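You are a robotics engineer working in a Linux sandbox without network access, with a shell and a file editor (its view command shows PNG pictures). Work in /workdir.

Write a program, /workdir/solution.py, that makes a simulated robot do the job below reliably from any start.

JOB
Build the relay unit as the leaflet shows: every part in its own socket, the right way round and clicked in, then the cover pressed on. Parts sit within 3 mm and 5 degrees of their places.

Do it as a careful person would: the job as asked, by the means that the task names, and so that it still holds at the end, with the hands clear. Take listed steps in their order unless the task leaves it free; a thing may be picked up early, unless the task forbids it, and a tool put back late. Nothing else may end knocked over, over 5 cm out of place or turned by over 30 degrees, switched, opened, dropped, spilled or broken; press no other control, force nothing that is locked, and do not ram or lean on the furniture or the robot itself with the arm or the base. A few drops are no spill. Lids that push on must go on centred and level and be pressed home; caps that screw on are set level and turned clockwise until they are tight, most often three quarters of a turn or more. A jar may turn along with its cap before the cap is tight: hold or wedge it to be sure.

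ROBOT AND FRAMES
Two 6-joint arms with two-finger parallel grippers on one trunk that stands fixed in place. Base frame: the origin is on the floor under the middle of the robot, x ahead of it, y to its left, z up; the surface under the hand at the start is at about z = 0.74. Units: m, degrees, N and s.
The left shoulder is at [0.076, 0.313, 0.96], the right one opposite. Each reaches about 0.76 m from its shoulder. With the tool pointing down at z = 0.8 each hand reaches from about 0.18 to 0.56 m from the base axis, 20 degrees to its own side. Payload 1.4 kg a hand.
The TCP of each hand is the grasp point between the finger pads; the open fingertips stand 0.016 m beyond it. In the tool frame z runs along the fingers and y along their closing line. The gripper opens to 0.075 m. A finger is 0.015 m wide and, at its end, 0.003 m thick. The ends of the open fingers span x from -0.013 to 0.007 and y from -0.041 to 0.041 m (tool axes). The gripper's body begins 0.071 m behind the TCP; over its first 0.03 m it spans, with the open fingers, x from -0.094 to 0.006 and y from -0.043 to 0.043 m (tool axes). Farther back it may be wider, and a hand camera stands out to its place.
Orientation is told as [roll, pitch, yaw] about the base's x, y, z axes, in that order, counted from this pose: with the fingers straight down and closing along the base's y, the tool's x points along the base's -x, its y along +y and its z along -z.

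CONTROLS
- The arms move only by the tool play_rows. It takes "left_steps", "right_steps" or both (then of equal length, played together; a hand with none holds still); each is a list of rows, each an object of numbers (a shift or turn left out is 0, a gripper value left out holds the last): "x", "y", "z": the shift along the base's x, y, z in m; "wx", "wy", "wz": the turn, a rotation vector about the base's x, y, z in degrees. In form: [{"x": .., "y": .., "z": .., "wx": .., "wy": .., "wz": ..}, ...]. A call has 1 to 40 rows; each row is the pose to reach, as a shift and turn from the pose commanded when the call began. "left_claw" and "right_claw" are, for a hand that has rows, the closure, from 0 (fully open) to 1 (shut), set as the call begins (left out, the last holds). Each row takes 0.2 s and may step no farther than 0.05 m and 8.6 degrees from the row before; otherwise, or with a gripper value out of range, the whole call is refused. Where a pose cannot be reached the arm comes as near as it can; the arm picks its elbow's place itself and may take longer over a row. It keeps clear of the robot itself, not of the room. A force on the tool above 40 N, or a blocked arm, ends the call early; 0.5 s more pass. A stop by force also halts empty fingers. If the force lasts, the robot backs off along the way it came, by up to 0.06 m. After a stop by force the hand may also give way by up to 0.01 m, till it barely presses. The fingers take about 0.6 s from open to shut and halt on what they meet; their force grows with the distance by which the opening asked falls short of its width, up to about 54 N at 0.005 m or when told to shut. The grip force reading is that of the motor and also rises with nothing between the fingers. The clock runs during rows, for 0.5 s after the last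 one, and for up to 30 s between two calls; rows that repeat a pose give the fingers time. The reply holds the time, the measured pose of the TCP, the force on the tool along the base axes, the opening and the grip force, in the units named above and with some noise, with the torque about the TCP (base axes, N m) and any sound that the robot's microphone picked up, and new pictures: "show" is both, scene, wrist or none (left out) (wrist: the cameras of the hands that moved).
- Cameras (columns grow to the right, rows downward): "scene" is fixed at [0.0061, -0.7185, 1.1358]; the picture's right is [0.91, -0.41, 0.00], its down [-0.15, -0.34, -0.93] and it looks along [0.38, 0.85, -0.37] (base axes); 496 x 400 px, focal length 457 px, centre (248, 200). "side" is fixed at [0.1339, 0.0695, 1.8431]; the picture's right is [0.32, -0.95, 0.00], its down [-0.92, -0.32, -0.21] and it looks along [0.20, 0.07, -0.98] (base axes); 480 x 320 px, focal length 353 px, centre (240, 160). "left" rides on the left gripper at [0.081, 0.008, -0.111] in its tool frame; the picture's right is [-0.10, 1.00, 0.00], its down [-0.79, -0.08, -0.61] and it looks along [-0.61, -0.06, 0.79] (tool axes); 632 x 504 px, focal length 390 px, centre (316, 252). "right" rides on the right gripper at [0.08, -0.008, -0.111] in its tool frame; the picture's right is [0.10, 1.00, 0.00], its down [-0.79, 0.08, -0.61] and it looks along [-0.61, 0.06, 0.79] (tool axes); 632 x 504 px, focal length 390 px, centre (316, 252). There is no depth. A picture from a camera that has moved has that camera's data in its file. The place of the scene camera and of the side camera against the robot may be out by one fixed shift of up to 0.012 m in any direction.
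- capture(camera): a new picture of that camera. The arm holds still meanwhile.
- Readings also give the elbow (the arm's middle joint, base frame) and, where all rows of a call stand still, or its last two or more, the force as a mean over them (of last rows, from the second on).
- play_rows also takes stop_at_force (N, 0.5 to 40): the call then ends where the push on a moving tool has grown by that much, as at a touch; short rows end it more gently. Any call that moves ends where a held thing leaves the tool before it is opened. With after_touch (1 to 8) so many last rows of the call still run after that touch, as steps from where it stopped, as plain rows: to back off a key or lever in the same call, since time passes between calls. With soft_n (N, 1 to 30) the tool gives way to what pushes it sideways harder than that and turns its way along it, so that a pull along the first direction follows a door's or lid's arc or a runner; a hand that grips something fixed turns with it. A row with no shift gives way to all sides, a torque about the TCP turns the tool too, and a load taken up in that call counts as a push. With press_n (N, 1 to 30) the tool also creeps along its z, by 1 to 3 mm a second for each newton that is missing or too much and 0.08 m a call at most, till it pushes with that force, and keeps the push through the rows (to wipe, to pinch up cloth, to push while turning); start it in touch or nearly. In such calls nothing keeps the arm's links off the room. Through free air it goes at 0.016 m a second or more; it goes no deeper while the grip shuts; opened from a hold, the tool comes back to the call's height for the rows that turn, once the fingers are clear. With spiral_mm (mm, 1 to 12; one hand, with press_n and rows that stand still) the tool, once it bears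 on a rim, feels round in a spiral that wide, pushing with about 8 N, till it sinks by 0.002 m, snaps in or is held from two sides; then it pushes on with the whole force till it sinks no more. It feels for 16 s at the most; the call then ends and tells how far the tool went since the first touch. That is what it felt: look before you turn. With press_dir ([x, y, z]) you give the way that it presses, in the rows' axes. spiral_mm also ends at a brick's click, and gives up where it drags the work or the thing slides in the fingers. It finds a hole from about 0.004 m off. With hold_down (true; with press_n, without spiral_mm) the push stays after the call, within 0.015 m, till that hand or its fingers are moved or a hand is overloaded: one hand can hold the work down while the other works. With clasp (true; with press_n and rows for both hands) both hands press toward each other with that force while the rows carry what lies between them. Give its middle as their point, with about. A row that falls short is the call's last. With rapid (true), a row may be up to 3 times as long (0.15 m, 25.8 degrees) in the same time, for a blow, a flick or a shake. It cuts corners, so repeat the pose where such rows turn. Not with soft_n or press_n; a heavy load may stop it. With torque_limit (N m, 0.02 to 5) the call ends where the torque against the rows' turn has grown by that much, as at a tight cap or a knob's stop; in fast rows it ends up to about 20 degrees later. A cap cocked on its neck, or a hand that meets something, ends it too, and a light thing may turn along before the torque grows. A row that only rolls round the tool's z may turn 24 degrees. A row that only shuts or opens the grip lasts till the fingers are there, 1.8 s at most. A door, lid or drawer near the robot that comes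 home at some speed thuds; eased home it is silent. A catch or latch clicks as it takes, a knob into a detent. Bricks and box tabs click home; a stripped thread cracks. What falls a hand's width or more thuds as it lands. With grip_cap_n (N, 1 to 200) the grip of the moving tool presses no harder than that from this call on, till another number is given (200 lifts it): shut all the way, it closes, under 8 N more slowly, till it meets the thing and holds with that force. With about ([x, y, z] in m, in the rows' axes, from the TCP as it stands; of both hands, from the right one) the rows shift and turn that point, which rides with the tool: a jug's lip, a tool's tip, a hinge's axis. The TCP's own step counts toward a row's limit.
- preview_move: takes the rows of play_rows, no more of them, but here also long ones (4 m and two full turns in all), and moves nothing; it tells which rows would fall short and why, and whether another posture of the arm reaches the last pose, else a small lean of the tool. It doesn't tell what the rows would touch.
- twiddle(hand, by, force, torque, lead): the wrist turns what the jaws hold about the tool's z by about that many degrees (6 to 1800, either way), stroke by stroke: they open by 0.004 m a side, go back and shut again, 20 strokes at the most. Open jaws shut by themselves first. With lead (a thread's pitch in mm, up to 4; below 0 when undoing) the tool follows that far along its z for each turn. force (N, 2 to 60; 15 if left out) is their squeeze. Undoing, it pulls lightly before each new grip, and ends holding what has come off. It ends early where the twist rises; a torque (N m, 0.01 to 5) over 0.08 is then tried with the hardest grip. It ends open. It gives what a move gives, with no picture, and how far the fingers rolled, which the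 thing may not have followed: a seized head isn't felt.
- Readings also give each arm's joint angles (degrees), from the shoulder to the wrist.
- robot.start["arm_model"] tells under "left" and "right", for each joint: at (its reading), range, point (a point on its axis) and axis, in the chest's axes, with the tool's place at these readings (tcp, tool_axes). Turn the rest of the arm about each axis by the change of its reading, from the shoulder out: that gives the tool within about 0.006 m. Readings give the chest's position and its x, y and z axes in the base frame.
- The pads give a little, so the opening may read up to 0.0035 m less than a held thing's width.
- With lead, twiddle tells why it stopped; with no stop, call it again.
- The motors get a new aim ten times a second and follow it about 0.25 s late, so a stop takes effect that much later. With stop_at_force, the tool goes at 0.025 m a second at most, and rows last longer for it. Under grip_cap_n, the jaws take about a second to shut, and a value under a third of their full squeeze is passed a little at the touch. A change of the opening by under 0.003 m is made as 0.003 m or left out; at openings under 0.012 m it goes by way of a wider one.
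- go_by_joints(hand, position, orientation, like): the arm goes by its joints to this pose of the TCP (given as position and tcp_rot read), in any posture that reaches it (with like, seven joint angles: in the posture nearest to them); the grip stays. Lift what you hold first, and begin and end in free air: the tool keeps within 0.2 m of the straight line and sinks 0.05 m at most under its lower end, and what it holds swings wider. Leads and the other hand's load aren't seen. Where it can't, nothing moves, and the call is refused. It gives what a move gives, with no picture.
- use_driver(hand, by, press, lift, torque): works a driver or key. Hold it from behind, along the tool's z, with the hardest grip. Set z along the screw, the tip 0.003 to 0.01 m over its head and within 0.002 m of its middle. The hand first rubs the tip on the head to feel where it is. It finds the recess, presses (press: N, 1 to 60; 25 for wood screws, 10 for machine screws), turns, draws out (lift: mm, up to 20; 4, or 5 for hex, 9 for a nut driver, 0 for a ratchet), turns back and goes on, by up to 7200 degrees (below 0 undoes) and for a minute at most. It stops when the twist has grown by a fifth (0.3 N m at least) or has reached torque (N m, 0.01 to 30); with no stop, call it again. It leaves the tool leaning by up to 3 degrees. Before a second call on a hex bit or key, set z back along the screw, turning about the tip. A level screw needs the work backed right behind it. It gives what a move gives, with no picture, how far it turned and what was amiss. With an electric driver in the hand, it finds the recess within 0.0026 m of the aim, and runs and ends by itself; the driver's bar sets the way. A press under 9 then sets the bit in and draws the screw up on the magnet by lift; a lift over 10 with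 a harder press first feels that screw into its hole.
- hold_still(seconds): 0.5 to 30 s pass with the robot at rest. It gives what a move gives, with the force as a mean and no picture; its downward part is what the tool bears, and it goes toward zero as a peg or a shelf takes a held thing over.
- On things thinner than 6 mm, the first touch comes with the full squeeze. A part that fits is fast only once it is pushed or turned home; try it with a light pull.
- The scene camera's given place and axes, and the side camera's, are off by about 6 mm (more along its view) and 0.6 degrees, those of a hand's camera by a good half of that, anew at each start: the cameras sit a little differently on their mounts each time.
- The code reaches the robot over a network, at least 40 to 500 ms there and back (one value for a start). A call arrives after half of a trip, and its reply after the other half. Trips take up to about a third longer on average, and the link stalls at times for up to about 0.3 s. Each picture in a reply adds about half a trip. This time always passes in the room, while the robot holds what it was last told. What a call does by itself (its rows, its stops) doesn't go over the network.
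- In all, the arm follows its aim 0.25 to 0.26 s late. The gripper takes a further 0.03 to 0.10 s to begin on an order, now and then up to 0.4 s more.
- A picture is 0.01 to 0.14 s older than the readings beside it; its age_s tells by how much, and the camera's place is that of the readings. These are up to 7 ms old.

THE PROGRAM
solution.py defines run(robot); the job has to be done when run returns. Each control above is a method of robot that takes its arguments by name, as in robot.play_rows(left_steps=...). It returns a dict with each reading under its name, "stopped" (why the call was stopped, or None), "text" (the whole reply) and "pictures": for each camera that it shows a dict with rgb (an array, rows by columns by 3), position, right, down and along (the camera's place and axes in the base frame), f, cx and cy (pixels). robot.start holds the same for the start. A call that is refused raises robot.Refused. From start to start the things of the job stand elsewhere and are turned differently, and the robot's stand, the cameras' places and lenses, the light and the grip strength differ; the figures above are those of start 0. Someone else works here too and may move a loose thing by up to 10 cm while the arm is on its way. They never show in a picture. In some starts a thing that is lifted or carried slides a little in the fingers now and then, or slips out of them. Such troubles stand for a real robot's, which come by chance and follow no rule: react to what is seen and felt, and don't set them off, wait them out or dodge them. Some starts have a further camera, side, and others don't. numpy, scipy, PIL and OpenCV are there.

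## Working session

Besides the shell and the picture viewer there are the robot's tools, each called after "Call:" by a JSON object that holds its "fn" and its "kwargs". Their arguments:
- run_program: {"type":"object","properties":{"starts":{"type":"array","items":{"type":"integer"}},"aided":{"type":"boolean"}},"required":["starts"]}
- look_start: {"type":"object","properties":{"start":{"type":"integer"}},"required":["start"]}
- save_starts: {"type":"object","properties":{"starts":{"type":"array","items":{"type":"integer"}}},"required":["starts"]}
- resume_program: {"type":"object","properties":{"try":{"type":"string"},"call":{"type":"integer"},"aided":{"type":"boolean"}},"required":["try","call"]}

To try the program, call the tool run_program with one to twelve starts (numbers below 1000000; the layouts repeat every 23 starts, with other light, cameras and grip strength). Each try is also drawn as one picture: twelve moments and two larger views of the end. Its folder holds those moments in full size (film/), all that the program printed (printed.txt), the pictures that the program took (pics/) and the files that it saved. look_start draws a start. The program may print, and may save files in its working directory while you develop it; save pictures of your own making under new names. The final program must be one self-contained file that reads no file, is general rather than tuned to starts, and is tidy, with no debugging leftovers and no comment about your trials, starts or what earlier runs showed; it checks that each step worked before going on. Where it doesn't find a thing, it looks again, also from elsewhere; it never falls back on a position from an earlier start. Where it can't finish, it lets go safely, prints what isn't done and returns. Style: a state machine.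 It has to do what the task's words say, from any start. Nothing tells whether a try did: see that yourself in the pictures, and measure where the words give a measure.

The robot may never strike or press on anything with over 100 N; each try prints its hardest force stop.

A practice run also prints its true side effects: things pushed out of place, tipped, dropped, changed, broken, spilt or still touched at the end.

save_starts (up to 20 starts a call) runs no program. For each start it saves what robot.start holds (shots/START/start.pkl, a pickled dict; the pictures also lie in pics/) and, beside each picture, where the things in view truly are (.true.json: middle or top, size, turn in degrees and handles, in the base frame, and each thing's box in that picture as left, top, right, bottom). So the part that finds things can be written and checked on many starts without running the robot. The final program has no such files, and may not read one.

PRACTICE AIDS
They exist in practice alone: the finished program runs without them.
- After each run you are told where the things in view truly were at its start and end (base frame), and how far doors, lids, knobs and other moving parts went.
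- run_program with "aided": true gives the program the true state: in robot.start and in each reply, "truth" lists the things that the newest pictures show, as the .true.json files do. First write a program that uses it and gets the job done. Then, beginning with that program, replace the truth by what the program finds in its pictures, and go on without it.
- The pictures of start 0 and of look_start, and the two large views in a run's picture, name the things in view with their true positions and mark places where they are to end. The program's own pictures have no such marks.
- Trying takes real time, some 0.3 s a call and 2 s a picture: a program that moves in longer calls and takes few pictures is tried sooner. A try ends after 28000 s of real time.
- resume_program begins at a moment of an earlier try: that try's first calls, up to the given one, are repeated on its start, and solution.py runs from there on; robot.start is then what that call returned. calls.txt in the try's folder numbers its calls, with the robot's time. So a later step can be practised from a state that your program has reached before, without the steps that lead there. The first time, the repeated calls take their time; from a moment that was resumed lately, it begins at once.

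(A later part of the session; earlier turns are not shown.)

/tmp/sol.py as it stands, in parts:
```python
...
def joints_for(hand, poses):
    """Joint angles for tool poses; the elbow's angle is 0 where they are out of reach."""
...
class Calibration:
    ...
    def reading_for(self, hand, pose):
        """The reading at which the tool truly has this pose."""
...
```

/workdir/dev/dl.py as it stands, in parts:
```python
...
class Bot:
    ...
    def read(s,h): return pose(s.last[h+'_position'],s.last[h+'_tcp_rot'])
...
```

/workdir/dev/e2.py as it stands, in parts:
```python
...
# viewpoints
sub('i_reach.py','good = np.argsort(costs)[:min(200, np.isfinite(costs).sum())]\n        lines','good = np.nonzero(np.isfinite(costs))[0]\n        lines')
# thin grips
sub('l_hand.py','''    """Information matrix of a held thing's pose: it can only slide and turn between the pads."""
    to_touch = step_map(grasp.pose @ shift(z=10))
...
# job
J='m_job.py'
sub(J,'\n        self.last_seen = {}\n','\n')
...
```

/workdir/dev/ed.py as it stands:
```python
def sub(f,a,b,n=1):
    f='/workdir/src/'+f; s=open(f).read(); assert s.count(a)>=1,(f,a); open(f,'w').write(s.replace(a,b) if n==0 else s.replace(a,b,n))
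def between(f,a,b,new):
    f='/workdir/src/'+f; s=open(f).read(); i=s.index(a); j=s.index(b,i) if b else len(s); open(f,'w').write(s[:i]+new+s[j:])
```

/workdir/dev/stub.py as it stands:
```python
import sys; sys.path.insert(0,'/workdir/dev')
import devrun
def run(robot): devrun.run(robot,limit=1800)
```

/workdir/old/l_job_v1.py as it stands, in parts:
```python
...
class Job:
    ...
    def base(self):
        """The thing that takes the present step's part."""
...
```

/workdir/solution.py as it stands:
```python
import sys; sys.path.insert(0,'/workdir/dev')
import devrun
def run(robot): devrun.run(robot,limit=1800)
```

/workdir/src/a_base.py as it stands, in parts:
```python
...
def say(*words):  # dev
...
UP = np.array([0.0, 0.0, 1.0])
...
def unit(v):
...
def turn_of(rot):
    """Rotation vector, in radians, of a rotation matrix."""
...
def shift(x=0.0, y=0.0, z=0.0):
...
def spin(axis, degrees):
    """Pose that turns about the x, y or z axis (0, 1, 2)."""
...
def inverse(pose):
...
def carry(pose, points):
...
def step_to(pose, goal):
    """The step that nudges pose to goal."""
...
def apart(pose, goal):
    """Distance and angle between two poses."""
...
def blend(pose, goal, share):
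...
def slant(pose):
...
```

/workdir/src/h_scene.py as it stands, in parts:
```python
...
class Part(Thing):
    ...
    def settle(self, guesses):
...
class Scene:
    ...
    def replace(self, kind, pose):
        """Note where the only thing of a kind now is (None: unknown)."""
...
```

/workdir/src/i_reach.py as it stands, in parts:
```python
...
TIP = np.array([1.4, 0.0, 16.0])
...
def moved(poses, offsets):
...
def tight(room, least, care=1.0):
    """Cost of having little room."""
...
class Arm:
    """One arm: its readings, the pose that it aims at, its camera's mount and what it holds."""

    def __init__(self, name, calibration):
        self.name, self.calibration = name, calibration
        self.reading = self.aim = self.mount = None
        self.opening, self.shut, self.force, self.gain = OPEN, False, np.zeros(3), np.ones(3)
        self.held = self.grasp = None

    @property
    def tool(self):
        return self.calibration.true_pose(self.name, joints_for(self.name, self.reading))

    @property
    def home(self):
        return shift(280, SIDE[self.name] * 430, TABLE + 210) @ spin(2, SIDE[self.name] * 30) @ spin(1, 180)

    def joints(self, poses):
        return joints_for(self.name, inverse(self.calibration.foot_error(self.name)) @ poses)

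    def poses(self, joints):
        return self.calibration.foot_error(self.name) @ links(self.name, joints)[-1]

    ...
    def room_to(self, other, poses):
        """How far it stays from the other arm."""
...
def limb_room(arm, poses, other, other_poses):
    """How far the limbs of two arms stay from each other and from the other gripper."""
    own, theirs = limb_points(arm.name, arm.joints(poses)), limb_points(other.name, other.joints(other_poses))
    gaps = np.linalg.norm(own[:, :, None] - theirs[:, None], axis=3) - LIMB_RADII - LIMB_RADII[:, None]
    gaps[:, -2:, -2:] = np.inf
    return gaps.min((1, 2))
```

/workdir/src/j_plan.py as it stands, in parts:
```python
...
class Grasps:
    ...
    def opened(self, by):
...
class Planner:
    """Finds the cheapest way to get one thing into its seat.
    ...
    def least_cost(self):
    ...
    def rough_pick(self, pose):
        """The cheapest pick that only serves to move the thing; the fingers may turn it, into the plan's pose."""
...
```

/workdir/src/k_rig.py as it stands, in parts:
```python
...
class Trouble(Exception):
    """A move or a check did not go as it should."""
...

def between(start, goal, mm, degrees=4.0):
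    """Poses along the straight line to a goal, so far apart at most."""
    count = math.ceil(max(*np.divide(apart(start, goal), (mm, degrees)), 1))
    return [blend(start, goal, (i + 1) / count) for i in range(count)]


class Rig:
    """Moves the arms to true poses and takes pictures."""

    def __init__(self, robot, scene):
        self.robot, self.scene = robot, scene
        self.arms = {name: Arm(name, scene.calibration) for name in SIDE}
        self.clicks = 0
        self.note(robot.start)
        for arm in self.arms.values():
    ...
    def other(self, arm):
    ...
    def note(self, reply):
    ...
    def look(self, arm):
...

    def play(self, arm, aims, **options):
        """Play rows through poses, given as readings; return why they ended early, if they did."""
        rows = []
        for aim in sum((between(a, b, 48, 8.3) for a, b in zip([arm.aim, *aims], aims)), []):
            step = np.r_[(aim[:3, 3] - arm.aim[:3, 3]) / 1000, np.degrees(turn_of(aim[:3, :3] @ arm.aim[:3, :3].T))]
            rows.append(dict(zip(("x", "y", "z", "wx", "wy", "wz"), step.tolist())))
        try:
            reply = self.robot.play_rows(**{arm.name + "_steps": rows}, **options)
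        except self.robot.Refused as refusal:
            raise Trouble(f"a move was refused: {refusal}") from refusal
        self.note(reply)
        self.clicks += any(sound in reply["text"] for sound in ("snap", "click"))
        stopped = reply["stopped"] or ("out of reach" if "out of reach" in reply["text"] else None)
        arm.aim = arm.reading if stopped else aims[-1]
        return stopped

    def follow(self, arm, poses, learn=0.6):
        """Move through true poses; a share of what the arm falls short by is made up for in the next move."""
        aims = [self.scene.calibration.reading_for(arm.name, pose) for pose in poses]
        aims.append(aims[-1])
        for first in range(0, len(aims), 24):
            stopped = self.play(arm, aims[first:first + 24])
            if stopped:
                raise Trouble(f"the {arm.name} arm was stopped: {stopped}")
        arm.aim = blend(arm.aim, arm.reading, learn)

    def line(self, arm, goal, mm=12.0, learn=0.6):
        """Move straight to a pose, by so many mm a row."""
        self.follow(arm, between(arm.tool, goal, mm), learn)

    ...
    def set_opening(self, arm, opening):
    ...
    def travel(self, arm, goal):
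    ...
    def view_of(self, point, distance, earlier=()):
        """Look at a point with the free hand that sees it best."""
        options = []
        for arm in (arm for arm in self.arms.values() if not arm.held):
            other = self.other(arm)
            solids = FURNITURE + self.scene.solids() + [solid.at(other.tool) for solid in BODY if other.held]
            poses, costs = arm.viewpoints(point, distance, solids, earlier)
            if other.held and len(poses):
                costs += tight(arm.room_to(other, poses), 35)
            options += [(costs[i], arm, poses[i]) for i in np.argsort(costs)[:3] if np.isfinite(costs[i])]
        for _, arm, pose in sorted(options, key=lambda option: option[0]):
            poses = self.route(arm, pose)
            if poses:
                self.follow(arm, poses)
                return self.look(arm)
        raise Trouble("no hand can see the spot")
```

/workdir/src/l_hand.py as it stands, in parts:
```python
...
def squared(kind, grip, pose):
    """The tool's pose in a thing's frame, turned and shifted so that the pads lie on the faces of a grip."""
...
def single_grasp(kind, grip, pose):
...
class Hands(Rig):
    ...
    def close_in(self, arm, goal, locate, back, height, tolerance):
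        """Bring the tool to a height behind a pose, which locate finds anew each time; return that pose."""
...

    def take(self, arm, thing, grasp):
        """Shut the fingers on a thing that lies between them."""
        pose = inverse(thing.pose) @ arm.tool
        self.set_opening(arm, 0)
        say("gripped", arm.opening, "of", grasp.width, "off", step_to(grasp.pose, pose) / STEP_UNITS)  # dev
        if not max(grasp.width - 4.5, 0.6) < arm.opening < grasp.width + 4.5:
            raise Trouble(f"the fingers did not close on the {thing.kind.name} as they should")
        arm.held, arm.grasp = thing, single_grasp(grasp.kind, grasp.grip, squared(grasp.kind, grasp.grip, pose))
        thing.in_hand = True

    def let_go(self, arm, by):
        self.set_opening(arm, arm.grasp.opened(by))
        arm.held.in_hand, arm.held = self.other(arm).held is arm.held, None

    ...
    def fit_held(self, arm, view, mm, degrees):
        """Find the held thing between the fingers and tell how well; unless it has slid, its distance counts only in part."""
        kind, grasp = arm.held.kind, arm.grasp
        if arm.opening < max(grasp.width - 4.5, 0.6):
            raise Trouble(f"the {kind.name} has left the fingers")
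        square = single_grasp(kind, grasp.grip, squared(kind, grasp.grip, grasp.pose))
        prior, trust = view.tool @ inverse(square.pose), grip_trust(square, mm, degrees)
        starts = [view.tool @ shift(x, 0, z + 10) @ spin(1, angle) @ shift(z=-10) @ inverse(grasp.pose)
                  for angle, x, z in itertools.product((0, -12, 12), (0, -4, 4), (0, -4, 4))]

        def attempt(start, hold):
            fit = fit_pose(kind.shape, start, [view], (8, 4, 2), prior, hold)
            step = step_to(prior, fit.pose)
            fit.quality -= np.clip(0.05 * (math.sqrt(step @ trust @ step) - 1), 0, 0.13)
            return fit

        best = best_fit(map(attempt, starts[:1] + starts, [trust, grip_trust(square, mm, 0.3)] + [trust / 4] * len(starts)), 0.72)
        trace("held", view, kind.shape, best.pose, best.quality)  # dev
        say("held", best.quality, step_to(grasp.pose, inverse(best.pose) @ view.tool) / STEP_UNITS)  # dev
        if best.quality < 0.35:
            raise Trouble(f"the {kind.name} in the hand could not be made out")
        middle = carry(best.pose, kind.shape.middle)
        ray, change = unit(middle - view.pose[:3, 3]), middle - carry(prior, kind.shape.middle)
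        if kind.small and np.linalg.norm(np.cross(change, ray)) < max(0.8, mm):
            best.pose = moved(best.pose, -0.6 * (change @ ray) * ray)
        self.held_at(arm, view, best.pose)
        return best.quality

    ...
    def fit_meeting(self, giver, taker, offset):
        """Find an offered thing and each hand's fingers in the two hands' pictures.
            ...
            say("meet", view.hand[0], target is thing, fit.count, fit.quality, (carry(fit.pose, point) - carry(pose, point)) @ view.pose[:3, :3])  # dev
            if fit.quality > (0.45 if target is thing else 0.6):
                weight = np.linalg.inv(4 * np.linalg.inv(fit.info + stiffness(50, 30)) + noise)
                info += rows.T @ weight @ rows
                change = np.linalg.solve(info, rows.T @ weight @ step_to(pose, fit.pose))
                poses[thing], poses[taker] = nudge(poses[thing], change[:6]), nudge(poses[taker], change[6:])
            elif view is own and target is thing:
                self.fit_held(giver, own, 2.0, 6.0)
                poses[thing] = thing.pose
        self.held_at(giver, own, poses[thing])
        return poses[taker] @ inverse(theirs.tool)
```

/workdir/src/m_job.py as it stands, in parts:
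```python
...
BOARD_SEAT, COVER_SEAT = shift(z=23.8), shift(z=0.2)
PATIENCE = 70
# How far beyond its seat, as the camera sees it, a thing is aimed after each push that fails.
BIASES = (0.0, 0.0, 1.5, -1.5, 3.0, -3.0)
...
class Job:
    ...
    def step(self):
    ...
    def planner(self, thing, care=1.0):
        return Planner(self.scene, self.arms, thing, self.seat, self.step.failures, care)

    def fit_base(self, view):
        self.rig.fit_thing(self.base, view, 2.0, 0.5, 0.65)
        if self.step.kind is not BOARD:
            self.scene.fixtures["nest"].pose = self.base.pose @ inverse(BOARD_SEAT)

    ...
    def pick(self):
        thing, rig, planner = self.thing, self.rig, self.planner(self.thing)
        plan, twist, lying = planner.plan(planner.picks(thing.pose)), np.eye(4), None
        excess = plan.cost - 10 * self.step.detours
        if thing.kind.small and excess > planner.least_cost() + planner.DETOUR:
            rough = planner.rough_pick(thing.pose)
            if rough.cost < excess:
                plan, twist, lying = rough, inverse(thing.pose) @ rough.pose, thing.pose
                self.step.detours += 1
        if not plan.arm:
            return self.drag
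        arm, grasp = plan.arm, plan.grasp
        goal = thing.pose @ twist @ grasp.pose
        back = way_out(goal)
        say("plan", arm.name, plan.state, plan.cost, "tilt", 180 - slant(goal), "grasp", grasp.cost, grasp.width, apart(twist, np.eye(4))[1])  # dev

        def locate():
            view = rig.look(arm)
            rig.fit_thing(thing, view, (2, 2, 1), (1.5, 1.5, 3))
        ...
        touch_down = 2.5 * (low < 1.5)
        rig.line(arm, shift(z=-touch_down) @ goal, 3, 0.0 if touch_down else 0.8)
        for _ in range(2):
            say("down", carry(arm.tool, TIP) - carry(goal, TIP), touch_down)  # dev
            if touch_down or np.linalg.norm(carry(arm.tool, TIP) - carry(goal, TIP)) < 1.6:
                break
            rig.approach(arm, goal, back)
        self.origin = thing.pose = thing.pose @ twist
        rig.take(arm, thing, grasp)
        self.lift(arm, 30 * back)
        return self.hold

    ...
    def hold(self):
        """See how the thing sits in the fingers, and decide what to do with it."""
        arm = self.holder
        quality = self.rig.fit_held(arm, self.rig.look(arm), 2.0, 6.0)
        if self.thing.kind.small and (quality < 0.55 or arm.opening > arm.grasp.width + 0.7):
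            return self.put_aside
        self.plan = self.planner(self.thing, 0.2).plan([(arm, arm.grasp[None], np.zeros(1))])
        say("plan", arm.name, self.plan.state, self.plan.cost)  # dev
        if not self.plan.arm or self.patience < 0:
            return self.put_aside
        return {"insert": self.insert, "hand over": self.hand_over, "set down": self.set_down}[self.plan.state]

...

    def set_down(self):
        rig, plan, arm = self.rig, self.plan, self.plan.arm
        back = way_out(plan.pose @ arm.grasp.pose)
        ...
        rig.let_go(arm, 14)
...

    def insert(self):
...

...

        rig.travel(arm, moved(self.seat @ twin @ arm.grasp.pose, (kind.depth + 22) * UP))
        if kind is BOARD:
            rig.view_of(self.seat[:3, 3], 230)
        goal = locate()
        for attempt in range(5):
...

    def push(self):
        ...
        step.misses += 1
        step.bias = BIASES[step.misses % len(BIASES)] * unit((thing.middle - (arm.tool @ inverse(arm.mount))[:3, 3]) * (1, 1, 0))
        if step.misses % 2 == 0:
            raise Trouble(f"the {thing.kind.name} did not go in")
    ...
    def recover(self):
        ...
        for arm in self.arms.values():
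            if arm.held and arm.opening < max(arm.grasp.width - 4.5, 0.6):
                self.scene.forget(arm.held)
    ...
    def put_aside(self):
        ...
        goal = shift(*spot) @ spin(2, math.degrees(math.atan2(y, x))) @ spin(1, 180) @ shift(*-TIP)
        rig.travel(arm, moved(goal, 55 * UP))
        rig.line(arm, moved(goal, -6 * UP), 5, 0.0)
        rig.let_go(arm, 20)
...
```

```bash
cd /workdir/dev; cat > /tmp/e.py <<'EOF'
from ed import *
# A
between('k_rig.py','def between(start, goal','class Rig','''def between(start, goal, mm, degrees=4.0, least=1):
    """Poses along the straight line to a goal, so far apart at most."""
    count = math.ceil(max(*np.divide(apart(start, goal), (mm, degrees)), least, 1))
    return [blend(start, goal, (i + 1) / count) for i in range(count)]


def paced(hand, aims):
    """The rows' poses from the first aim on; a stretched arm swings unless its elbow moves slowly and may settle."""
    elbows = joints_for(hand, np.array(aims))[:, 2]
    counts = np.abs(np.diff(elbows)) / np.interp(np.minimum(elbows[1:], elbows[:-1]), (28, 40, 55), (0.6, 1.2, 9))
    poses = sum((between(a, b, 48, 8.3, count) for a, b, count in zip(aims, aims[1:], counts)), [])
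    return poses + aims[-1:] * (5 if elbows[-1] < 45 and len(poses) > 1 else 0)


''')
between('k_rig.py','    def play(self','    def line(self','''    def play(self, arm, aims, **options):
        """Play rows through poses, given as readings; return why they ended early, if they did."""
        poses = paced(arm.name, [arm.aim, *aims])
        for some in (poses[first:first + 40] for first in range(0, len(poses), 40)):
            steps = [np.r_[(aim - arm.aim)[:3, 3] / 1000, np.degrees(turn_of(aim[:3, :3] @ arm.aim[:3, :3].T))] for aim in some]
            rows = [dict(zip(("x", "y", "z", "wx", "wy", "wz"), step.tolist())) for step in steps]
            try:
                reply = self.robot.play_rows(**{arm.name + "_steps": rows}, **options)
            except self.robot.Refused as refusal:
                raise Trouble(f"a move was refused: {refusal}") from refusal
            self.note(reply)
            self.clicks += any(sound in reply["text"] for sound in ("snap", "click"))
            stopped = reply["stopped"] or ("out of reach" if "out of reach" in reply["text"] else None)
            arm.aim = arm.reading if stopped else some[-1]
            if stopped:
                return stopped
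        return None

    def follow(self, arm, poses, learn=0.6):
        """Move through true poses; a share of what the arm falls short by is made up for in the next move."""
        aims = [self.scene.calibration.reading_for(arm.name, pose) for pose in poses]
        stopped = self.play(arm, aims + aims[-1:])
        if stopped:
            raise Trouble(f"the {arm.name} arm was stopped: {stopped}")
        arm.aim = blend(arm.aim, arm.reading, learn)

''')
# E
sub('k_rig.py','tight(arm.room_to(other, poses), 35)','tight(arm.room_to(other, poses), 55, 0.5)')
sub('i_reach.py','''    return gaps.min((1, 2))''','''    return gaps.min((1, 2)) - 15''')
# B
sub('m_job.py','PATIENCE = 70','PATIENCE = 150')
sub('m_job.py','''        return Planner(self.scene, self.arms, thing, self.seat, self.step.failures, care)''','''        return Planner(self.scene, self.arms, thing, self.base.pose @ self.step.place, self.step.failures, care)''')
sub('m_job.py','''        step.bias = BIASES[step.misses % len(BIASES)] * unit((thing.middle - (arm.tool @ inverse(arm.mount))[:3, 3]) * (1, 1, 0))
''','')
sub('m_job.py','''        rig.travel(arm, moved(self.seat @ twin @ arm.grasp.pose, (kind.depth + 22) * UP))
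''','''        rig.travel(arm, moved(self.seat @ twin @ arm.grasp.pose, (kind.depth + 22) * UP))
        sight = unit((thing.middle - (arm.tool @ inverse(arm.mount))[:3, 3]) * (1, 1, 0))
        self.step.bias = BIASES[self.step.misses % len(BIASES)] * sight
''')
sub('m_job.py','''        rig.take(arm, thing, grasp)
''','''        rig.take(arm, thing, grasp, 4.5)
        self.step.misses = 0
''')
# C
sub('m_job.py','''        excess = plan.cost - 10 * self.step.detours
        if thing.kind.small and excess > planner.least_cost() + planner.DETOUR:
            rough = planner.rough_pick(thing.pose)
            if rough.cost < excess:
                plan, twist, lying = rough, inverse(thing.pose) @ rough.pose, thing.pose
                self.step.detours += 1
''','''        if self.excess(plan, planner.least_cost() + planner.DETOUR):
            rough = planner.rough_pick(thing.pose)
            if self.excess(plan, rough.cost):
                plan, twist, lying = rough, inverse(thing.pose) @ rough.pose, thing.pose
''')
sub('m_job.py','''    def fit_base(self, view):''','''    def excess(self, plan, cost):
        """Whether a part's plan costs more than a detour, of which each further one is dearer."""
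        return self.thing.kind.small and plan.cost > cost + 6 * self.step.detours

    def fit_base(self, view):''')
between('m_job.py','''        arm = self.holder
        quality''','''    def set_down(self)''','''        arm, thing, planner = self.holder, self.thing, self.planner(self.thing, 0.2)
        quality = self.rig.fit_held(arm, self.rig.look(arm), 2.0, 6.0)
        if thing.kind.small and (quality < 0.55 or arm.opening > arm.grasp.width + 0.7 or thing.lead < 100 - 50 * self.step.detours):
            return self.put_aside
        self.plan = planner.plan([(arm, arm.grasp[None], np.zeros(1))])
        say("plan", arm.name, self.plan.state, self.plan.cost, planner.least_cost())  # dev
        if not self.plan.arm or self.patience < 0 or self.excess(self.plan, planner.least_cost() + planner.DETOUR):
            return self.put_aside
        return {"insert": self.insert, "hand over": self.hand_over, "set down": self.set_down}[self.plan.state]

    def hand_over(self):
        """Pass the thing to the other hand; a part that the other hand can't take is laid down, to be looked at anew."""
        thing, rig, plan = self.thing, self.rig, self.plan
        giver, taker, offset = plan.arm, rig.other(plan.arm), np.eye(4)

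        def locate():
            nonlocal offset
            offset = rig.fit_meeting(giver, taker, offset)
            thing.pose = inverse(offset) @ thing.pose
            return thing.pose @ plan.taker.pose

        rig.travel(giver, plan.pose @ giver.grasp.pose)
        goal = thing.pose @ plan.taker.pose
        back = -goal[:3, 2]
        rig.set_opening(taker, plan.taker.opened(9))
        rig.travel(taker, moved(goal, 50 * back))
        waiting = taker.tool
        try:
            goal = locate()
            for height in (22, 0):
                goal = rig.close_in(taker, goal, locate, back, height, 1.0)
                if np.linalg.norm(carry(goal, TIP) + height * back - carry(taker.tool, TIP)) > 5:
                    raise Trouble("the hands did not meet")
            rig.take(taker, thing, plan.taker, 1.0)
        except Trouble as trouble:
            say("TROUBLE", rig.robot.n, "meeting", trouble)  # dev
            rig.set_opening(taker, plan.taker.opened(9))
            rig.line(taker, waiting, 8)
            if not thing.kind.small or giver.emptied:
                raise
            print(f"hand_over: {trouble}")
            return self.put_aside
        self.step.misses = 0
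        rig.let_go(giver, 8)
        rig.line(giver, giver.tool @ shift(z=-50), 8)
        rig.travel(giver, giver.home)
        return self.hold

''')
sub('m_job.py','if arm.held and arm.opening < max(arm.grasp.width - 4.5, 0.6):','if arm.held and arm.emptied:')
sub('m_job.py','''        rig.travel(arm, moved(goal, 55 * UP))
''','''        self.step.detours += 1
        rig.travel(arm, moved(goal, 55 * UP))
''')
sub('i_reach.py','''    def joints(self, poses):''','''    @property
    def emptied(self):
        """Whether the fingers have shut farther than the grasp allows."""
        return self.opening < max(self.grasp.width - 4.5, 0.6)

    def joints(self, poses):''')
sub('l_hand.py','if arm.opening < max(grasp.width - 4.5, 0.6):','if arm.emptied:')
between('l_hand.py','    def take(self','    def let_go','''    def take(self, arm, thing, grasp, spare):
        """Shut the fingers on a thing that lies between them; they may stay spare mm wider than its grip."""
        pose = inverse(thing.pose) @ arm.tool
        arm.grasp = single_grasp(grasp.kind, grasp.grip, squared(grasp.kind, grasp.grip, pose))
        self.set_opening(arm, 0)
        say("gripped", arm.opening, "of", grasp.width, "off", step_to(grasp.pose, pose) / STEP_UNITS)  # dev
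        if arm.emptied or arm.opening > grasp.width + spare:
            raise Trouble(f"the fingers did not close on the {thing.kind.name} as they should")
        arm.held, thing.in_hand = thing, True

''')
sub('l_hand.py','''        starts = [view.tool @ shift(x, 0, z + 10) @ spin(1, angle) @ shift(z=-10) @ inverse(grasp.pose)
                  for angle, x, z in itertools.product((0, -12, 12), (0, -4, 4), (0, -4, 4))]
''','''        slides = (0, -4, 4, -8, 8) if mm > 1 else (0, -4, 4)
        starts = [view.tool @ shift(x, 0, z + 10) @ spin(1, angle) @ shift(z=-10) @ inverse(grasp.pose)
                  for x, z, angle in sorted(itertools.product(slides, slides, (0, -12, 12)), key=np.linalg.norm)]
''')
sub('l_hand.py','''                poses[thing] = thing.pose
''','''                poses[thing] = thing.pose
            elif target is thing and fit.count > 40 and fit.quality < 0.4:
                raise Trouble(f"the {thing.kind.name} does not look to the other hand as it should")
''')
EOF
PYTHONPATH=. python /tmp/e.py; sed -n 105,114p ../src/a_base.py; cat ../src/g_parts.py | sed -n 1,179p; grep -h "review\|first" ../runs/035_start*/log.txt | awk '{print $1,$2}' | head -0
```

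```text
    """Information matrix of a pose known to these standard deviations (numbers or triples)."""
    return np.diag(1 / np.r_[np.broadcast_to(mm, 3), np.radians(np.broadcast_to(degrees, 3))] ** 2)


def heading(pose):
    return math.degrees(math.atan2(pose[1, 0], pose[0, 0]))


def slant(pose):
    return math.degrees(math.acos(np.clip(pose[2, 2], -1, 1)))
from f_bench import *

# ----------------------------------------------------------------------------- recognising the small parts

EDGE_WORTH = 60.0
# For paints without a colour: least and most brightness, play in tint (fixed and by brightness), weight.
NEUTRAL = {"black": (0, 78, 14, 0.0, 0.6), "white": (115, 300, 4, 0.11, 0.5), "metal": (50, 300, 4, 0.2, 0.3),
           "fin": (70, 300, 4, 0.16, 0.4), "shade": (0, 170, 6, 0.16, 0.4)}


def soft(x):
    return 0.5 + 0.5 * np.tanh(x / 2)


def grey_and_tint(rgb):
    """Brightness and the two components of colour."""
    red, green, blue = np.moveaxis(np.asarray(rgb, np.float32), -1, 0)
    return (red + green + blue) / 3, (2 * red - green - blue) * 0.408, (green - blue) * 0.707


def likeness(rgb, paint):
    """How much colours look like a paint in some light, from 0 to 1."""
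    grey, u, v = grey_and_tint(rgb)
    if paint in NEUTRAL:
        low, high, play, share, _ = NEUTRAL[paint]
        tint = (u * u + v * v) / (play + share * grey) ** 2
        return soft((grey - low + 20) / 10) * soft((high - grey) / 10) * np.exp(-0.5 * tint)
    level, a, b = grey_and_tint(PAINT[paint])
    size = math.hypot(a, b)
    along, across = (u * a + v * b) / size, (v * a - u * b) / size
    if paint == "orange":
        across = across - np.clip(across, 0, 0.55 * soft((grey - 150) / 8) * np.abs(along))
    return np.exp(-0.5 * (across / (4 + 0.17 * np.abs(along))) ** 2) * soft((along - 8 - 0.3 * grey * size / level) / 4)


def expected_paints(view, things, window):
    """Number in PAINT of the paint that known things show at each pixel: -1 for none, -2 behind a blocker."""
    back, names = inverse(view.pose), list(PAINT)
    table = [names.index(paint) for shape, _ in things for paint in shape.paints]
    table += [-2] * sum(len(shape.paints) for shape, _ in view.blockers) + [-1]
    return np.array(table)[view.draw([(shape, back @ pose) for shape, pose in things] + view.blockers, window, 1)]


def widen(mask, by):
    return cv2.dilate(mask.astype(np.uint8), np.ones((2 * by + 1, 2 * by + 1), np.uint8)) > 0


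class Evidence:
    """For each pixel round a spot of a view: how much more it looks like a paint than like the known things there."""

    def __init__(self, view, middle, radius, things):
        distance = np.linalg.norm(middle - view.pose[:3, 3])
        self.view = view = view.shrunk(max(1, round(view.focal * radius / distance / 30)))
        self.area = (view.focal / max(carry(inverse(view.pose), middle)[2], 30.0)) ** 2
        self.spot, reach = view.project(middle), 1.7 * radius * math.sqrt(self.area) + 3
        low, high = np.clip([self.spot - reach, self.spot + reach], 0, view.size).astype(int)
        self.window, self.maps = (*low, *high), {}
        self.valid = (high - low > reach).all()
        if not self.valid:
            return
        self.rgb = view.smooth[low[1]:high[1], low[0]:high[0]] / view.gain.astype(np.float32)
        paints = expected_paints(view, things, self.window)
        self.free = ~widen(paints == -2, 1)
        rows, columns = np.indices(paints.shape)
        outside = np.hypot(columns + low[0] - self.spot[0], rows + low[1] - self.spot[1]) > 0.62 * reach
        self.usual = np.zeros(paints.shape, np.float32)
        self.shown = (self.free & ~outside).sum() / (math.pi * (0.62 * reach) ** 2)
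        self.odd = ((paints == -1) & outside & (self.rgb[..., 2] < 1.1 * self.rgb[..., 0])).sum() / outside.sum()
        for paint in np.unique(paints[self.free]):
            own = (paints == paint) & self.free
            samples, near = self.rgb[own & outside], widen(own, 2)
            if len(samples) < 5:
                samples = np.array([MAT if paint < 0 else list(PAINT.values())[paint]], np.float32)
            self.usual[near] = np.maximum(self.usual[near], self.alike(self.rgb[near], samples[::len(samples) // 24 + 1] + 1))

    @staticmethod
    def alike(colours, samples):
        """How well colours pass for the samples, in the same light or in a shadow."""
        dots, powers = colours @ samples.T, (samples ** 2).sum(1)
        scale = np.clip(dots / powers, 0.6, 1.08)
        gaps = (colours ** 2).sum(1, keepdims=True) - 2 * scale * dots + scale ** 2 * powers
        return np.minimum(1, 3 * (np.exp(-0.5 * gaps / 6 ** 2) * np.minimum(scale, 1) ** 3).mean(1))

    def of(self, paint):
        if paint == "mirror":
            return np.maximum(np.maximum(self.of("metal"), self.of("red") - 0.7), -0.5 * self.free)
        if paint not in self.maps:
            weight = NEUTRAL[paint][-1] if paint in NEUTRAL else 0.6
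            self.maps[paint] = (np.log((weight * likeness(self.rgb, paint) + 0.03) / (self.usual + 0.03)) - 0.4) * self.free
        return self.maps[paint]

    def layers(self, shape, pose, fine):
        """The shape's paints, and for each the share of every pixel that it covers."""
        paints = list(dict.fromkeys(shape.paints))
        faces = self.view.draw([(shape, inverse(self.view.pose) @ pose)], self.window, fine)
        table = np.eye(len(paints) + 1, len(paints), dtype=np.float32)[[paints.index(p) for p in shape.paints] + [-1]]
        return paints, cv2.resize(table[faces], self.free.shape[::-1], interpolation=cv2.INTER_AREA)

    def score(self, shape, pose):
        """Evidence for a shape at a pose, in square mm."""
        paints, layers = self.layers(shape, pose, 2)
        return sum((self.of(paint) * layers[..., i]).sum() for i, paint in enumerate(paints)) / self.area

    def slide(self, shape, pose):
        """The best score over level shifts of a shape, and the pose that has it."""
        paints, layers = self.layers(shape, pose, 1)
        left, top, width, height = cv2.boundingRect((layers.sum(2) > 0).astype(np.uint8))
        if width == 0:
            return -1e9, pose
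        field = np.dstack([self.of(paint) for paint in paints]).astype(np.float32)
        scores = cv2.matchTemplate(field, layers[top:top + height, left:left + width], cv2.TM_CCORR)
        _, score, _, spot = cv2.minMaxLoc(scores)
        middle = carry(pose, shape.middle)
        moved = self.view.ground(self.view.project(middle) + spot - (left, top), middle[2])
        return score / self.area, shift(*moved - middle) @ pose


def distinct(tried, count, degrees):
    """The best few of some (score, pose) pairs that differ in their turn."""
    kept = []
    for score, pose in sorted(tried, key=lambda pair: -pair[0]):
        if len(kept) < count and all(apart(pose, other)[1] > degrees for _, other in kept):
            kept.append((score, pose))
    return kept


def lying_poses(kind, evidence, floor, closely):
    """The likeliest ways in which a part lies at the evidence's spot; closely, it may also lean on something."""
    shape = kind.shape

    def attempt(rot):
        middle = evidence.view.ground(evidence.spot, floor - ((shape.points - shape.middle) @ rot[2]).min())
        return evidence.slide(shape, frame(rot, middle - rot @ shape.middle))

    def climb(best, axes, degrees):
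        steps = [spin(axis, sign * degrees)[:3, :3] for axis in axes for sign in (-1, 1)]
        return max([best] + [attempt(step @ best[1][:3, :3]) for step in steps], key=lambda pair: pair[0])

    turns = [(spin(2, yaw) @ face)[:3, :3] for number, face in enumerate(RESTING[:6 if len(kind.twins) == 1 else 4])
             for yaw in range(0, 360 // (len(kind.twins) if number < 2 else 1), 20)]
    flat = [climb(pair, [2], 7) for pair in distinct(map(attempt, turns), 12 if closely else 3, 25)]
    if not closely:
        return [pose for _, pose in flat]
    leaning = [max([attempt(pose[:3, :3] @ spin(axis, angle)[:3, :3]) for axis in range(3) if abs(pose[2, axis]) < 0.5
                    for angle in (-35, -18, 18, 35)], key=lambda pair: pair[0]) for _, pose in flat]
    leaning = [climb(climb(pair, range(3), 9), range(3), 5) for pair in distinct(leaning, 6, 20)]
    return [pose for _, pose in distinct(flat, 6, 20) + distinct(leaning, 5, 20)]


def about_middle(kind, pose, mm, degrees):
    """Covariance of a pose whose middle and turn are known to these deviations along and about the base's axes."""
    level = step_map(shift(*-carry(pose, kind.shape.middle)) @ pose)
    return level @ np.linalg.inv(stiffness(mm, degrees)) @ level.T


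class Guess:
    """One way of explaining a part: its kind, its pose with covariance, and its evidence from the views so far."""

    def __init__(self, kind, pose, doubt):
        self.kind, self.pose, self.doubt = kind, pose, doubt
        self.score, self.latest, self.quality = 0.0, 0.0, 0.0

    def same(self, other):
        return self.kind is other.kind and any(apart(self.pose @ twin, other.pose)[1] < 15 for twin in self.kind.twins)

    def follow(self, view, evidence, error, slide):
        """Take in a view whose camera is known to error mm."""
        shape = self.kind.shape
        doubt = self.doubt + about_middle(self.kind, self.pose, error, 0.4 * error)
        starts = [self.pose, evidence.slide(shape, self.pose)[1]] if slide else [self.pose]
        starts = starts[:1] if apart(starts[0], starts[-1])[0] < 1.5 else starts
        fits = [fit_pose(shape, start, [view], (6, 3, 2), self.pose, np.linalg.inv(doubt)) for start in starts]
        scores = [evidence.score(shape, fit.pose) + EDGE_WORTH * self.kind.radius * (fit.quality - 0.7) for fit in fits]
        fit = fits[int(np.argmax(scores))]
        self.pose, self.quality, self.latest = fit.pose, fit.quality, max(scores)
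        self.score += self.latest
        self.doubt = np.linalg.inv(np.linalg.inv(doubt) + fit.info / 4)
        return self
```

```bash
cd /workdir; cat src/h_scene.py
```

```text
from g_parts import *

# ----------------------------------------------------------------------------- what is where


FURNITURE = [box(3000, 3000, TABLE - 200, TABLE), box(360, 890, 835, 920, 4), box(90, 90, 895, 1000, 60, 300),
             box(90, 90, 895, 1000, 60, -300)]


def turned(kind, pose, rot):
    """A thing's pose after a turn about its middle."""
    middle = carry(pose, kind.shape.middle)
    return frame(rot, middle - rot @ middle) @ pose


def levelled(kind, pose, stands):
    """The nearest pose in which a thing lies flat, in one of some ways."""
    up = max((pose[:3, :3] @ RESTING[stand][2, :3] for stand in stands), key=lambda up: up[2])
    return turned(kind, pose, turn(unit(np.cross(up, UP)) * math.acos(min(1, up[2]))))


class Thing:
    def __init__(self, kind, pose):
        self.kind, self.pose = kind, pose
        self.in_hand = False

    @property
    def middle(self):
        return carry(self.pose, self.kind.shape.middle)

    def solids(self):
        return [solid.at(self.pose) for solid in self.kind.solids]


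class Part(Thing):
    """A small part, with all the guesses that may still explain it."""

    def __init__(self, guesses):
        super().__init__(None, None)
        self.settle(guesses)

    def settle(self, guesses):
        self.guesses = []
        for guess in sorted(guesses, key=lambda guess: -guess.score):
            if all(not guess.same(other) for other in self.guesses):
                self.guesses.append(guess)
        best = self.guesses[0]
        self.guesses = [guess for guess in self.guesses[:6] if guess.score > best.score - 900]
        self.kind, self.pose = best.kind, best.pose
        self.lead = min([best.score - guess.score for guess in self.guesses[1:]], default=900)
        self.mistakable = any(guess.kind is not best.kind and guess.score > best.score - 200 for guess in self.guesses)
        self.plausible = best.quality > 0.6 and best.latest > (230 if best.kind is SINK else 0)


def balance(view):
    """Set a view's colour gain from the mat in it; tell whether it showed enough of the mat."""
    colours = view.smooth[::4, ::4][view.free()[::4, ::4] > 0]
    red, green, blue = colours.T
    colours = colours[(blue > 1.08 * red) & (blue < 1.7 * red) & (green > 100)]
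    if len(colours) > 1500:
        gain = np.median(colours, 0) / MAT
        view.gain = gain / math.sqrt(gain.mean())
    return len(colours) > 1500


class Scene:
    """The fixtures on the bench and the loose things, as far as they are known."""

    TRAYS = ((LEFT_TRAY, 70, 283), (RIGHT_TRAY, 65, -278))

    def __init__(self):
        self.calibration = Calibration()
        self.fixtures, self.things, self.last_seen, self.mat = {}, [], {}, None
        self.kinds = SMALL_KINDS

    def everything(self, but=()):
        return [thing for thing in [*self.fixtures.values(), *self.things] if thing not in but]

    def shapes(self, but=()):
        return [(thing.kind.shape, thing.pose) for thing in self.everything(but)]

    def solids(self, but=()):
        return [solid for thing in self.everything(but) for solid in thing.solids()]

    def forget(self, thing):
        self.last_seen[thing.kind.colour or thing.kind] = thing.middle
        self.things = [other for other in self.things if other is not thing]

    def expect(self, kinds):
        """Note which kinds are still loose; a part that was taken for any other gets its next best guess."""
        self.kinds = [kind for kind in SMALL_KINDS if kind in kinds]
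        for part in [thing for thing in self.things if thing.kind.small and thing.kind not in kinds]:
            guesses = [guess for guess in part.guesses if guess.kind in kinds]
            if guesses:
                part.settle(guesses)
            else:
                self.forget(part)

    def floors(self, points):
        """Height of what a part would lie on at each point."""
        heights = np.arange(TABLE + 60, TABLE - 0.1, -0.5)
        lines = (points[:, None] * (1, 1, 0) + heights[:, None] * UP).reshape(-1, 1, 3)
        solids = FURNITURE[:1] + self.solids([thing for thing in self.things if thing.kind.small])
        return heights[(clearance(lines, 0.0, solids, 1.0).reshape(len(points), -1) < 0.01).argmax(1)]

    def floor(self, point):
        return self.floors(point[None])[0]

    def place_views(self, views):
        for view in views:
            view.tool = self.calibration.true_pose(view.hand, view.joints)
            view.pose = view.tool @ inverse(view.mount)

    def recalibrate(self, views):
        self.calibration.solve()
        self.place_views(views)
        for name, pose in self.calibration.marks.items():
            self.fixtures[name].pose = pose

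    def sight(self, view, name, mm, tries):
        """Find a fixture in a view, if enough of it is there, and note it for the calibration."""
        fixture = self.fixtures[name]
        shape, pose = fixture.kind.shape, fixture.pose
        if self.calibration.has_seen(name, view) or share_seen(view, shape, pose) < 0.55:
            return
        fit = fit_widely(shape, pose, view, mm, mm / 4, 0.8, tries)
        if fit.quality > (0.77 if fixture.kind is NEST else 0.7) and fit.count > 100:
            self.calibration.sight(name, view, fit)

    def add_fixture(self, kind, pose):
        self.calibration.add_mark(kind.name, pose)
        self.fixtures[kind.name] = Thing(kind, self.calibration.marks[kind.name])

    def find_nest(self, views, hand):
        """Find the nest in one hand's views and get a first calibration of that arm from it."""
        own, known = [view for view in views if view.hand == hand], self.fixtures.get("nest")
        near, radius = (known.pose[:3, 3], 70) if known else ((480, 40, TABLE), 200)
        hints = [(*search_mosaic(mosaic([view]), NEST.shape, near, radius, range(-106, -73, 4)), view) for view in own]
        for pose, _, view in sorted(hints, key=lambda hint: -hint[1])[:8]:
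            fit = fit_widely(NEST.shape, pose, view, 8, 2, 0.8, 8)
            if fit.quality > 0.77 and share_seen(view, NEST.shape, fit.pose) > 0.5:
                if not known:
                    self.add_fixture(NEST, fit.pose)
                self.calibration.sight("nest", view, fit)
                self.recalibrate(views)
                for other in own:
                    self.sight(other, "nest", 4, 3)
                    self.recalibrate(views)
                return True
        return False

    def find_fixtures(self, views):
        """Find the trays, the board's rest, the leaflet and the mat's outline, and calibrate on them."""
        nest, plan = self.fixtures["nest"].pose, mosaic(views)
        for kind, x, y in self.TRAYS:
            pose, score = search_mosaic(plan, kind.shape, (nest[0, 3] + x, nest[1, 3] + y, TABLE), 80, range(-120, -59, 3))
            if score > 0.45:
                self.add_fixture(kind, pose)
        for view in views:
            for name in self.calibration.marks:
                self.sight(view, name, 3, 2)
            self.recalibrate(views)
        self.find_rest(views)
        plan = mosaic(views, TABLE)
        leaflet = find_leaflet(plan, nest)
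        if leaflet is None:
            leaflet = shift(nest[0, 3] + 185, nest[1, 3], TABLE) @ spin(2, -90)
        self.fixtures["leaflet"] = Thing(LEAFLET, leaflet)
        grey, u, v = grey_and_tint(plan.smooth)
        level, a, b = grey_and_tint(MAT)
        matte = (np.hypot(u / grey - a / level, v / grey - b / level) < 0.07) & (grey > 0.7 * level) & plan.covered
        self.mat = cv2.convexHull(plan.ground(largest_patch(matte, 5), TABLE)[:, :2].astype(np.float32))

    def find_rest(self, views):
        near = carry(shift(*self.fixtures["nest"].pose[:2, 3]), (-129, 277, TABLE))
        pose, score = search_mosaic(mosaic(views), REST.shape, near, 80, range(-120, -59, 3))
        if score > 0.35:
            self.fixtures["rest"] = Thing(REST, pose)

    def replace(self, kind, pose):
        """Note where the only thing of a kind now is (None: unknown)."""
        self.things = [thing for thing in self.things if thing.kind is not kind]
        if pose is not None:
            self.things.append(Thing(kind, pose))
            return self.things[-1]

    def find_board(self, views):
        plan = mosaic(views, TABLE + 16)
        patch = largest_patch(cv2.blur(greenness(plan.smooth), (11, 11)) > 6, 15)
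        if len(patch) > 500:
            near = plan.ground(patch.mean(0), TABLE + 16)
            pose, _ = search_mosaic(plan, BOARD.shape, near, 50, range(0, 360, 5), greenness)
            for view in sorted(views, key=lambda view: -share_seen(view, BOARD.shape, pose))[:4]:
                for way in (pose, pose @ spin(2, 180)):
                    fit = fit_widely(BOARD.shape, way, view, 6, 4, 0.8, 5)
                    if fit.quality > 0.75:
                        return self.replace(BOARD, fit.pose)
        return self.replace(BOARD, None)

    def find_cover(self, views):
        """Look for two thin dark lines side by side."""
        others = self.shapes([thing for thing in self.things if thing.kind is COVER])
        best = Fit(None, None, 0.72, [])
        for pose in strip_pairs(views, others, self.mat):
            for view in sorted(views, key=lambda view: -strips_shown(view, pose))[:2]:
                fit = fit_pose(COVER.shape, pose, [view], (10, 5, 3, 2), pose, stiffness((8, 4, 1.5), (0.5, 0.5, 4)), blind=2)
                if fit.quality > best.quality and fit.count > 40:
                    best = fit
            if best.quality > 0.8:
                break
        return self.replace(COVER, best.pose)

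    def on_mat(self, point):
        """How far inside the mat's outline a point lies."""
        return cv2.pointPolygonTest(self.mat, (float(point[0]), float(point[1])), True)

    def blobs(self, view, but=()):
        """Patches of a part's colour that no known thing explains, as (area, colour, point on the bench)."""
        small = view.shrunk(2)
        paints = expected_paints(small, self.shapes(but), (0, 0, *small.size))
        rgb, names = small.smooth / small.gain, list(PAINT)
        hidden = widen((paints == -2) | (paints == names.index("paper")), 3)
        masks = {}
        for colour in ("orange", "blue", "red", "yellow", "green"):
            similar = np.nonzero(likeness(list(PAINT.values()), colour) > 0.02)[0]
            masks[colour] = (likeness(rgb, colour) > 0.55) & ~widen(np.isin(paints, similar), 3) & ~hidden
        grey = cv2.cvtColor(view.smooth, cv2.COLOR_RGB2GRAY)
        ripple = cv2.resize(np.abs(grey - cv2.GaussianBlur(grey, (0, 0), 1.5)), paints.shape[::-1], interpolation=cv2.INTER_AREA)
        hidden |= widen(np.isin(paints, [names.index("frame"), names.index("finger")]), 2)
        plain = ~widen(np.any(list(masks.values()), 0) | hidden, 2) & ~widen(cv2.Laplacian(paints.astype(np.float32), -1) != 0, 1)
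        masks["fin"] = cv2.blur(((ripple > 3) & plain & (likeness(rgb, "metal") > 0.3)).astype(np.float32), (7, 7)) > 0.5
        found = []
        for colour, mask in masks.items():
            _, _, stats, centres = cv2.connectedComponentsWithStats(cv2.morphologyEx(mask.astype(np.uint8), cv2.MORPH_CLOSE, None))
            for (*_, pixels), centre in zip(stats[1:], centres[1:]):
                point = small.ground(centre, TABLE + 10)
                distance = np.linalg.norm(point - view.pose[:3, 3])
                area = pixels * (carry(inverse(view.pose), point)[2] / small.focal) ** 2
                if 35 < area < 2500 and pixels > 8 and distance < 650 and self.on_mat(point) > (5 if colour == "fin" else -15):
                    found.append((area, colour, point))
        return found

    def evidence(self, view, middle, radius, but):
        return Evidence(view, middle, radius, self.shapes(but))

    def identify(self, view, colour, point, closely, but=()):
        """The guesses that may explain a patch of colour."""
        kinds = [kind for kind in self.kinds if kind.colour == colour or (kind.colour, colour) == ("orange", "yellow")]
        if not kinds:
            return []
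        pixel = view.project(point)
        floor = self.floor(view.ground(pixel, self.floor(point) + 8))
        evidence = self.evidence(view, view.ground(pixel, floor + 8), max(kind.radius for kind in kinds), but)
        if not evidence.valid or evidence.shown < 0.9 or (colour == "fin" and evidence.odd > 0.15):
            return []
        guesses = []
        for kind in kinds:
            for pose in lying_poses(kind, evidence, floor, closely):
                guess = Guess(kind, pose, about_middle(kind, pose, (8, 8, 3), (8, 8, 15)))
                guesses.append(guess.follow(view, evidence, 0.1, False))
        return guesses

    def find_parts(self, view, centre, radius, closely):
        """Add the parts that a view shows round a point and that aren't known yet."""
        tried = []
        while True:
            blobs = [(area, colour, point) for area, colour, point in self.blobs(view)
                     if np.linalg.norm((point - centre)[:2]) < radius
                     and all(colour != old or np.linalg.norm(point - place) > 10 for old, place in tried)]
            if not blobs:
                return
            _, colour, point = max(blobs, key=lambda blob: blob[0] * (0.05 if blob[1] == "fin" else 1))
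            tried.append((colour, point))
            guesses = self.identify(view, colour, point, closely)
            if guesses:
                part = Part(guesses)
                if part.plausible and all(np.linalg.norm(part.middle - other.middle) > 9 for other in self.things):
                    self.rest(part, view)
                    self.things.append(part)

    def review(self, part, view):
        """Weigh a part's guesses by one more view, along with new ones if they fit it badly."""
        evidence = self.evidence(view, part.middle, part.kind.radius, [part])
        if evidence.valid:
            earlier, middle = part.guesses[0].score, part.middle
            part.settle([guess.follow(view, evidence, 1.5, True) for guess in part.guesses])
            if part.guesses[0].quality < 0.8:
                fresh = self.identify(view, part.kind.colour, middle, True, [part])
                for guess in fresh:
                    guess.score += earlier - 60
                part.settle(part.guesses + fresh)
            self.rest(part, view)

    def in_sight(self, thing, view):
        """Whether no other known thing stands between a camera and a thing."""
        line = thing.middle + unit(view.pose[:3, 3] - thing.middle) * np.linspace(6, 120, 40)[:, None]
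        return clearance(line[None], 0.0, self.solids([thing]), 5.0)[0] > 1.5

    def refresh(self, view):
        """Forget the loose parts that a view ought to show and doesn't, or that were doubtful, and add those that are new."""
        for thing in [thing for thing in self.things if thing.kind.small and not thing.in_hand]:
            if np.linalg.norm(thing.middle - view.pose[:3, 3]) < 330 and self.in_sight(thing, view):
                evidence = self.evidence(view, thing.middle, thing.kind.radius, [thing])
                if evidence.valid and evidence.shown > 0.9:
                    score, pose = evidence.slide(thing.kind.shape, thing.pose)
                    if score < -150 or apart(pose, thing.pose)[0] > 6 or thing.guesses[0].score < 200:
                        trace("gone", view, thing.kind.shape, thing.pose, score)  # dev
                        self.forget(thing)
        self.find_parts(view, view.pose[:3, 3], 300, False)

    def rest(self, thing, view):
        """Lay a thing flat, if it nearly lies so, and move a part along a view's ray toward what it must lie on."""
        flat = levelled(thing.kind, thing.pose, thing.kind.stands)
        if apart(flat, thing.pose)[1] < (6 if thing.kind.small else 1.5):
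            thing.pose = flat
        if thing.kind.small and thing.pose[2, 2] < 0.95:
            points, ray = carry(thing.pose, thing.kind.skin), thing.middle - view.pose[:3, 3]
            lowest = points[:, 2].min()
            rise = min(self.floors(points[points[:, 2] < lowest + 2]) - lowest, key=lambda rise: abs(rise - 1))
            height_doubt = ray[2] * np.linalg.norm(ray) / (500 * thing.kind.radius)
            if -2.5 < rise < 4:
                thing.pose = shift(*ray * rise / ray[2] * height_doubt ** 2 / (height_doubt ** 2 + 1.4)) @ thing.pose
```

```bash
cd /workdir; python - <<'EOF'
s=open('src/a_base.py').read()
s=s.replace('''def slant(pose):
    return math.degrees(math.acos(np.clip(pose[2, 2], -1, 1)))''','''def slant(pose):  # dev
    return math.degrees(math.acos(np.clip(pose[2, 2], -1, 1)))  # dev''')
open('src/a_base.py','w').write(s)
EOF
sed -i 's/limit=1800/limit=2200/' dev/stub.py
python dev/build.py; python -c "import ast;ast.parse(open('solution.py').read())"; python -m pyflakes solution.py 2>&1 | head; sed -n 1,40p solution.py; grep -n "say(\|trace(\|TRACE" solution.py | head
```

```text
/workdir/solution.py 2886 lines; longest 133
python3.13: No module named pyflakes
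"""Builds the relay unit: the board into the housing, each part into its socket, and the cover on top.

Models of the things are fitted to the hand cameras' pictures. A survey calibrates the arms and finds what lies where;
then a state machine (Job) takes each thing of the leaflet in turn, turns it the right way up by hand-overs where
needed, steers it into its seat by sight and presses it until it clicks. Lengths are in mm and angles in degrees.
"""
import copy
import functools
import itertools
import math

import cv2
import numpy as np
from numpy.lib.stride_tricks import sliding_window_view

cv2.setNumThreads(1)

# ----------------------------------------------------------------------------- frames (mm, degrees)

TABLE = 740.0
UP = np.array([0.0, 0.0, 1.0])
SIDE = {"left": 1, "right": -1}
OTHER = {"left": "right", "right": "left"}


def unit(v):
    v = np.asarray(v, float)
    return v / (np.linalg.norm(v, axis=-1, keepdims=True) + 1e-12)


def turn(vector):
    """Rotation matrix of a rotation vector in radians."""
    return cv2.Rodrigues(np.asarray(vector, float))[0]


def turn_of(rot):
    """Rotation vector, in radians, of a rotation matrix."""
    skew = 0.5 * np.array([rot[2, 1] - rot[1, 2], rot[0, 2] - rot[2, 0], rot[1, 0] - rot[0, 1]])
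    sine, cosine = np.linalg.norm(skew), 0.5 * (rot[0, 0] + rot[1, 1] + rot[2, 2] - 1)
    if cosine < -0.99:
```

Call:
{"fn": "run_program", "kwargs": {"starts": [116]}}

```text
start 116: the program ran to its end; ended at 1538 s after 921 calls; force stops 0; side effects: none; picture: runs/038_start116/film.png
truly, at the start (base frame, m): relay board middle [0.343, 0.224, 0.769], turned -97.0 degrees; orange relay middle [0.404, 0.448, 0.746], turned 36.0 degrees; red fuse middle [0.582, -0.049, 0.742], turned -61.0 degrees; terminal block middle [0.577, -0.273, 0.748], turned -138.0 degrees; blue relay middle [0.498, 0.286, 0.763], turned -94.0 degrees; yellow fuse middle [0.489, -0.355, 0.75], turned -113.0 degrees; terminal block middle [0.433, -0.249, 0.755], turned -74.0 degrees; blue relay middle [0.536, 0.236, 0.754], turned 93.0 degrees; blue fuse middle [0.476, -0.154, 0.747], turned 52.0 degrees; terminal block middle [0.329, -0.071, 0.748], turned 83.0 degrees; orange relay middle [0.501, 0.334, 0.763], turned -94.0 degrees; green fuse middle [0.572, 0.055, 0.742], turned -80.0 degrees; terminal block middle [0.573, -0.317, 0.747], turned -44.0 degrees; radio module middle [0.57, 0.32, 0.756], turned 79.0 degrees; heat sink middle [0.57, 0.156, 0.75], turned 109.0 degrees; clear cover middle [0.304, -0.269, 0.763], turned -115.0 degrees
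truly, at the end (base frame, m): relay board middle [0.433, 0.0, 0.775], turned -90.0 degrees; orange relay middle [0.433, -0.072, 0.78], turned -90.0 degrees; red fuse middle [0.472, 0.072, 0.775], turned 90.0 degrees; terminal block middle [0.391, -0.072, 0.775], turned -90.0 degrees; blue relay middle [0.433, 0.041, 0.78], turned -90.0 degrees; yellow fuse middle [0.472, 0.041, 0.775], turned 90.0 degrees; terminal block middle [0.391, 0.072, 0.775], turned -90.0 degrees; blue relay middle [0.433, -0.041, 0.78], turned -90.0 degrees; blue fuse middle [0.472, -0.041, 0.775], turned 90.0 degrees; terminal block middle [0.391, 0.041, 0.775], turned -90.0 degrees; orange relay middle [0.433, 0.072, 0.78], turned -90.0 degrees; green fuse middle [0.472, -0.072, 0.775], turned 90.0 degrees; terminal block middle [0.391, -0.041, 0.775], turned -91.0 degrees; radio module middle [0.472, 0.0, 0.773], turned -91.0 degrees; heat sink middle [0.392, 0.0, 0.775], turned 90.0 degrees; clear cover middle [0.433, 0.0, 0.787], turned -90.0 degrees
pick: the fingers did not close on the blue fuse as they should
pick: the fingers did not close on the green fuse as they should
hand_over: the fingers did not close on the terminal block as they should
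The relay unit is built.
```

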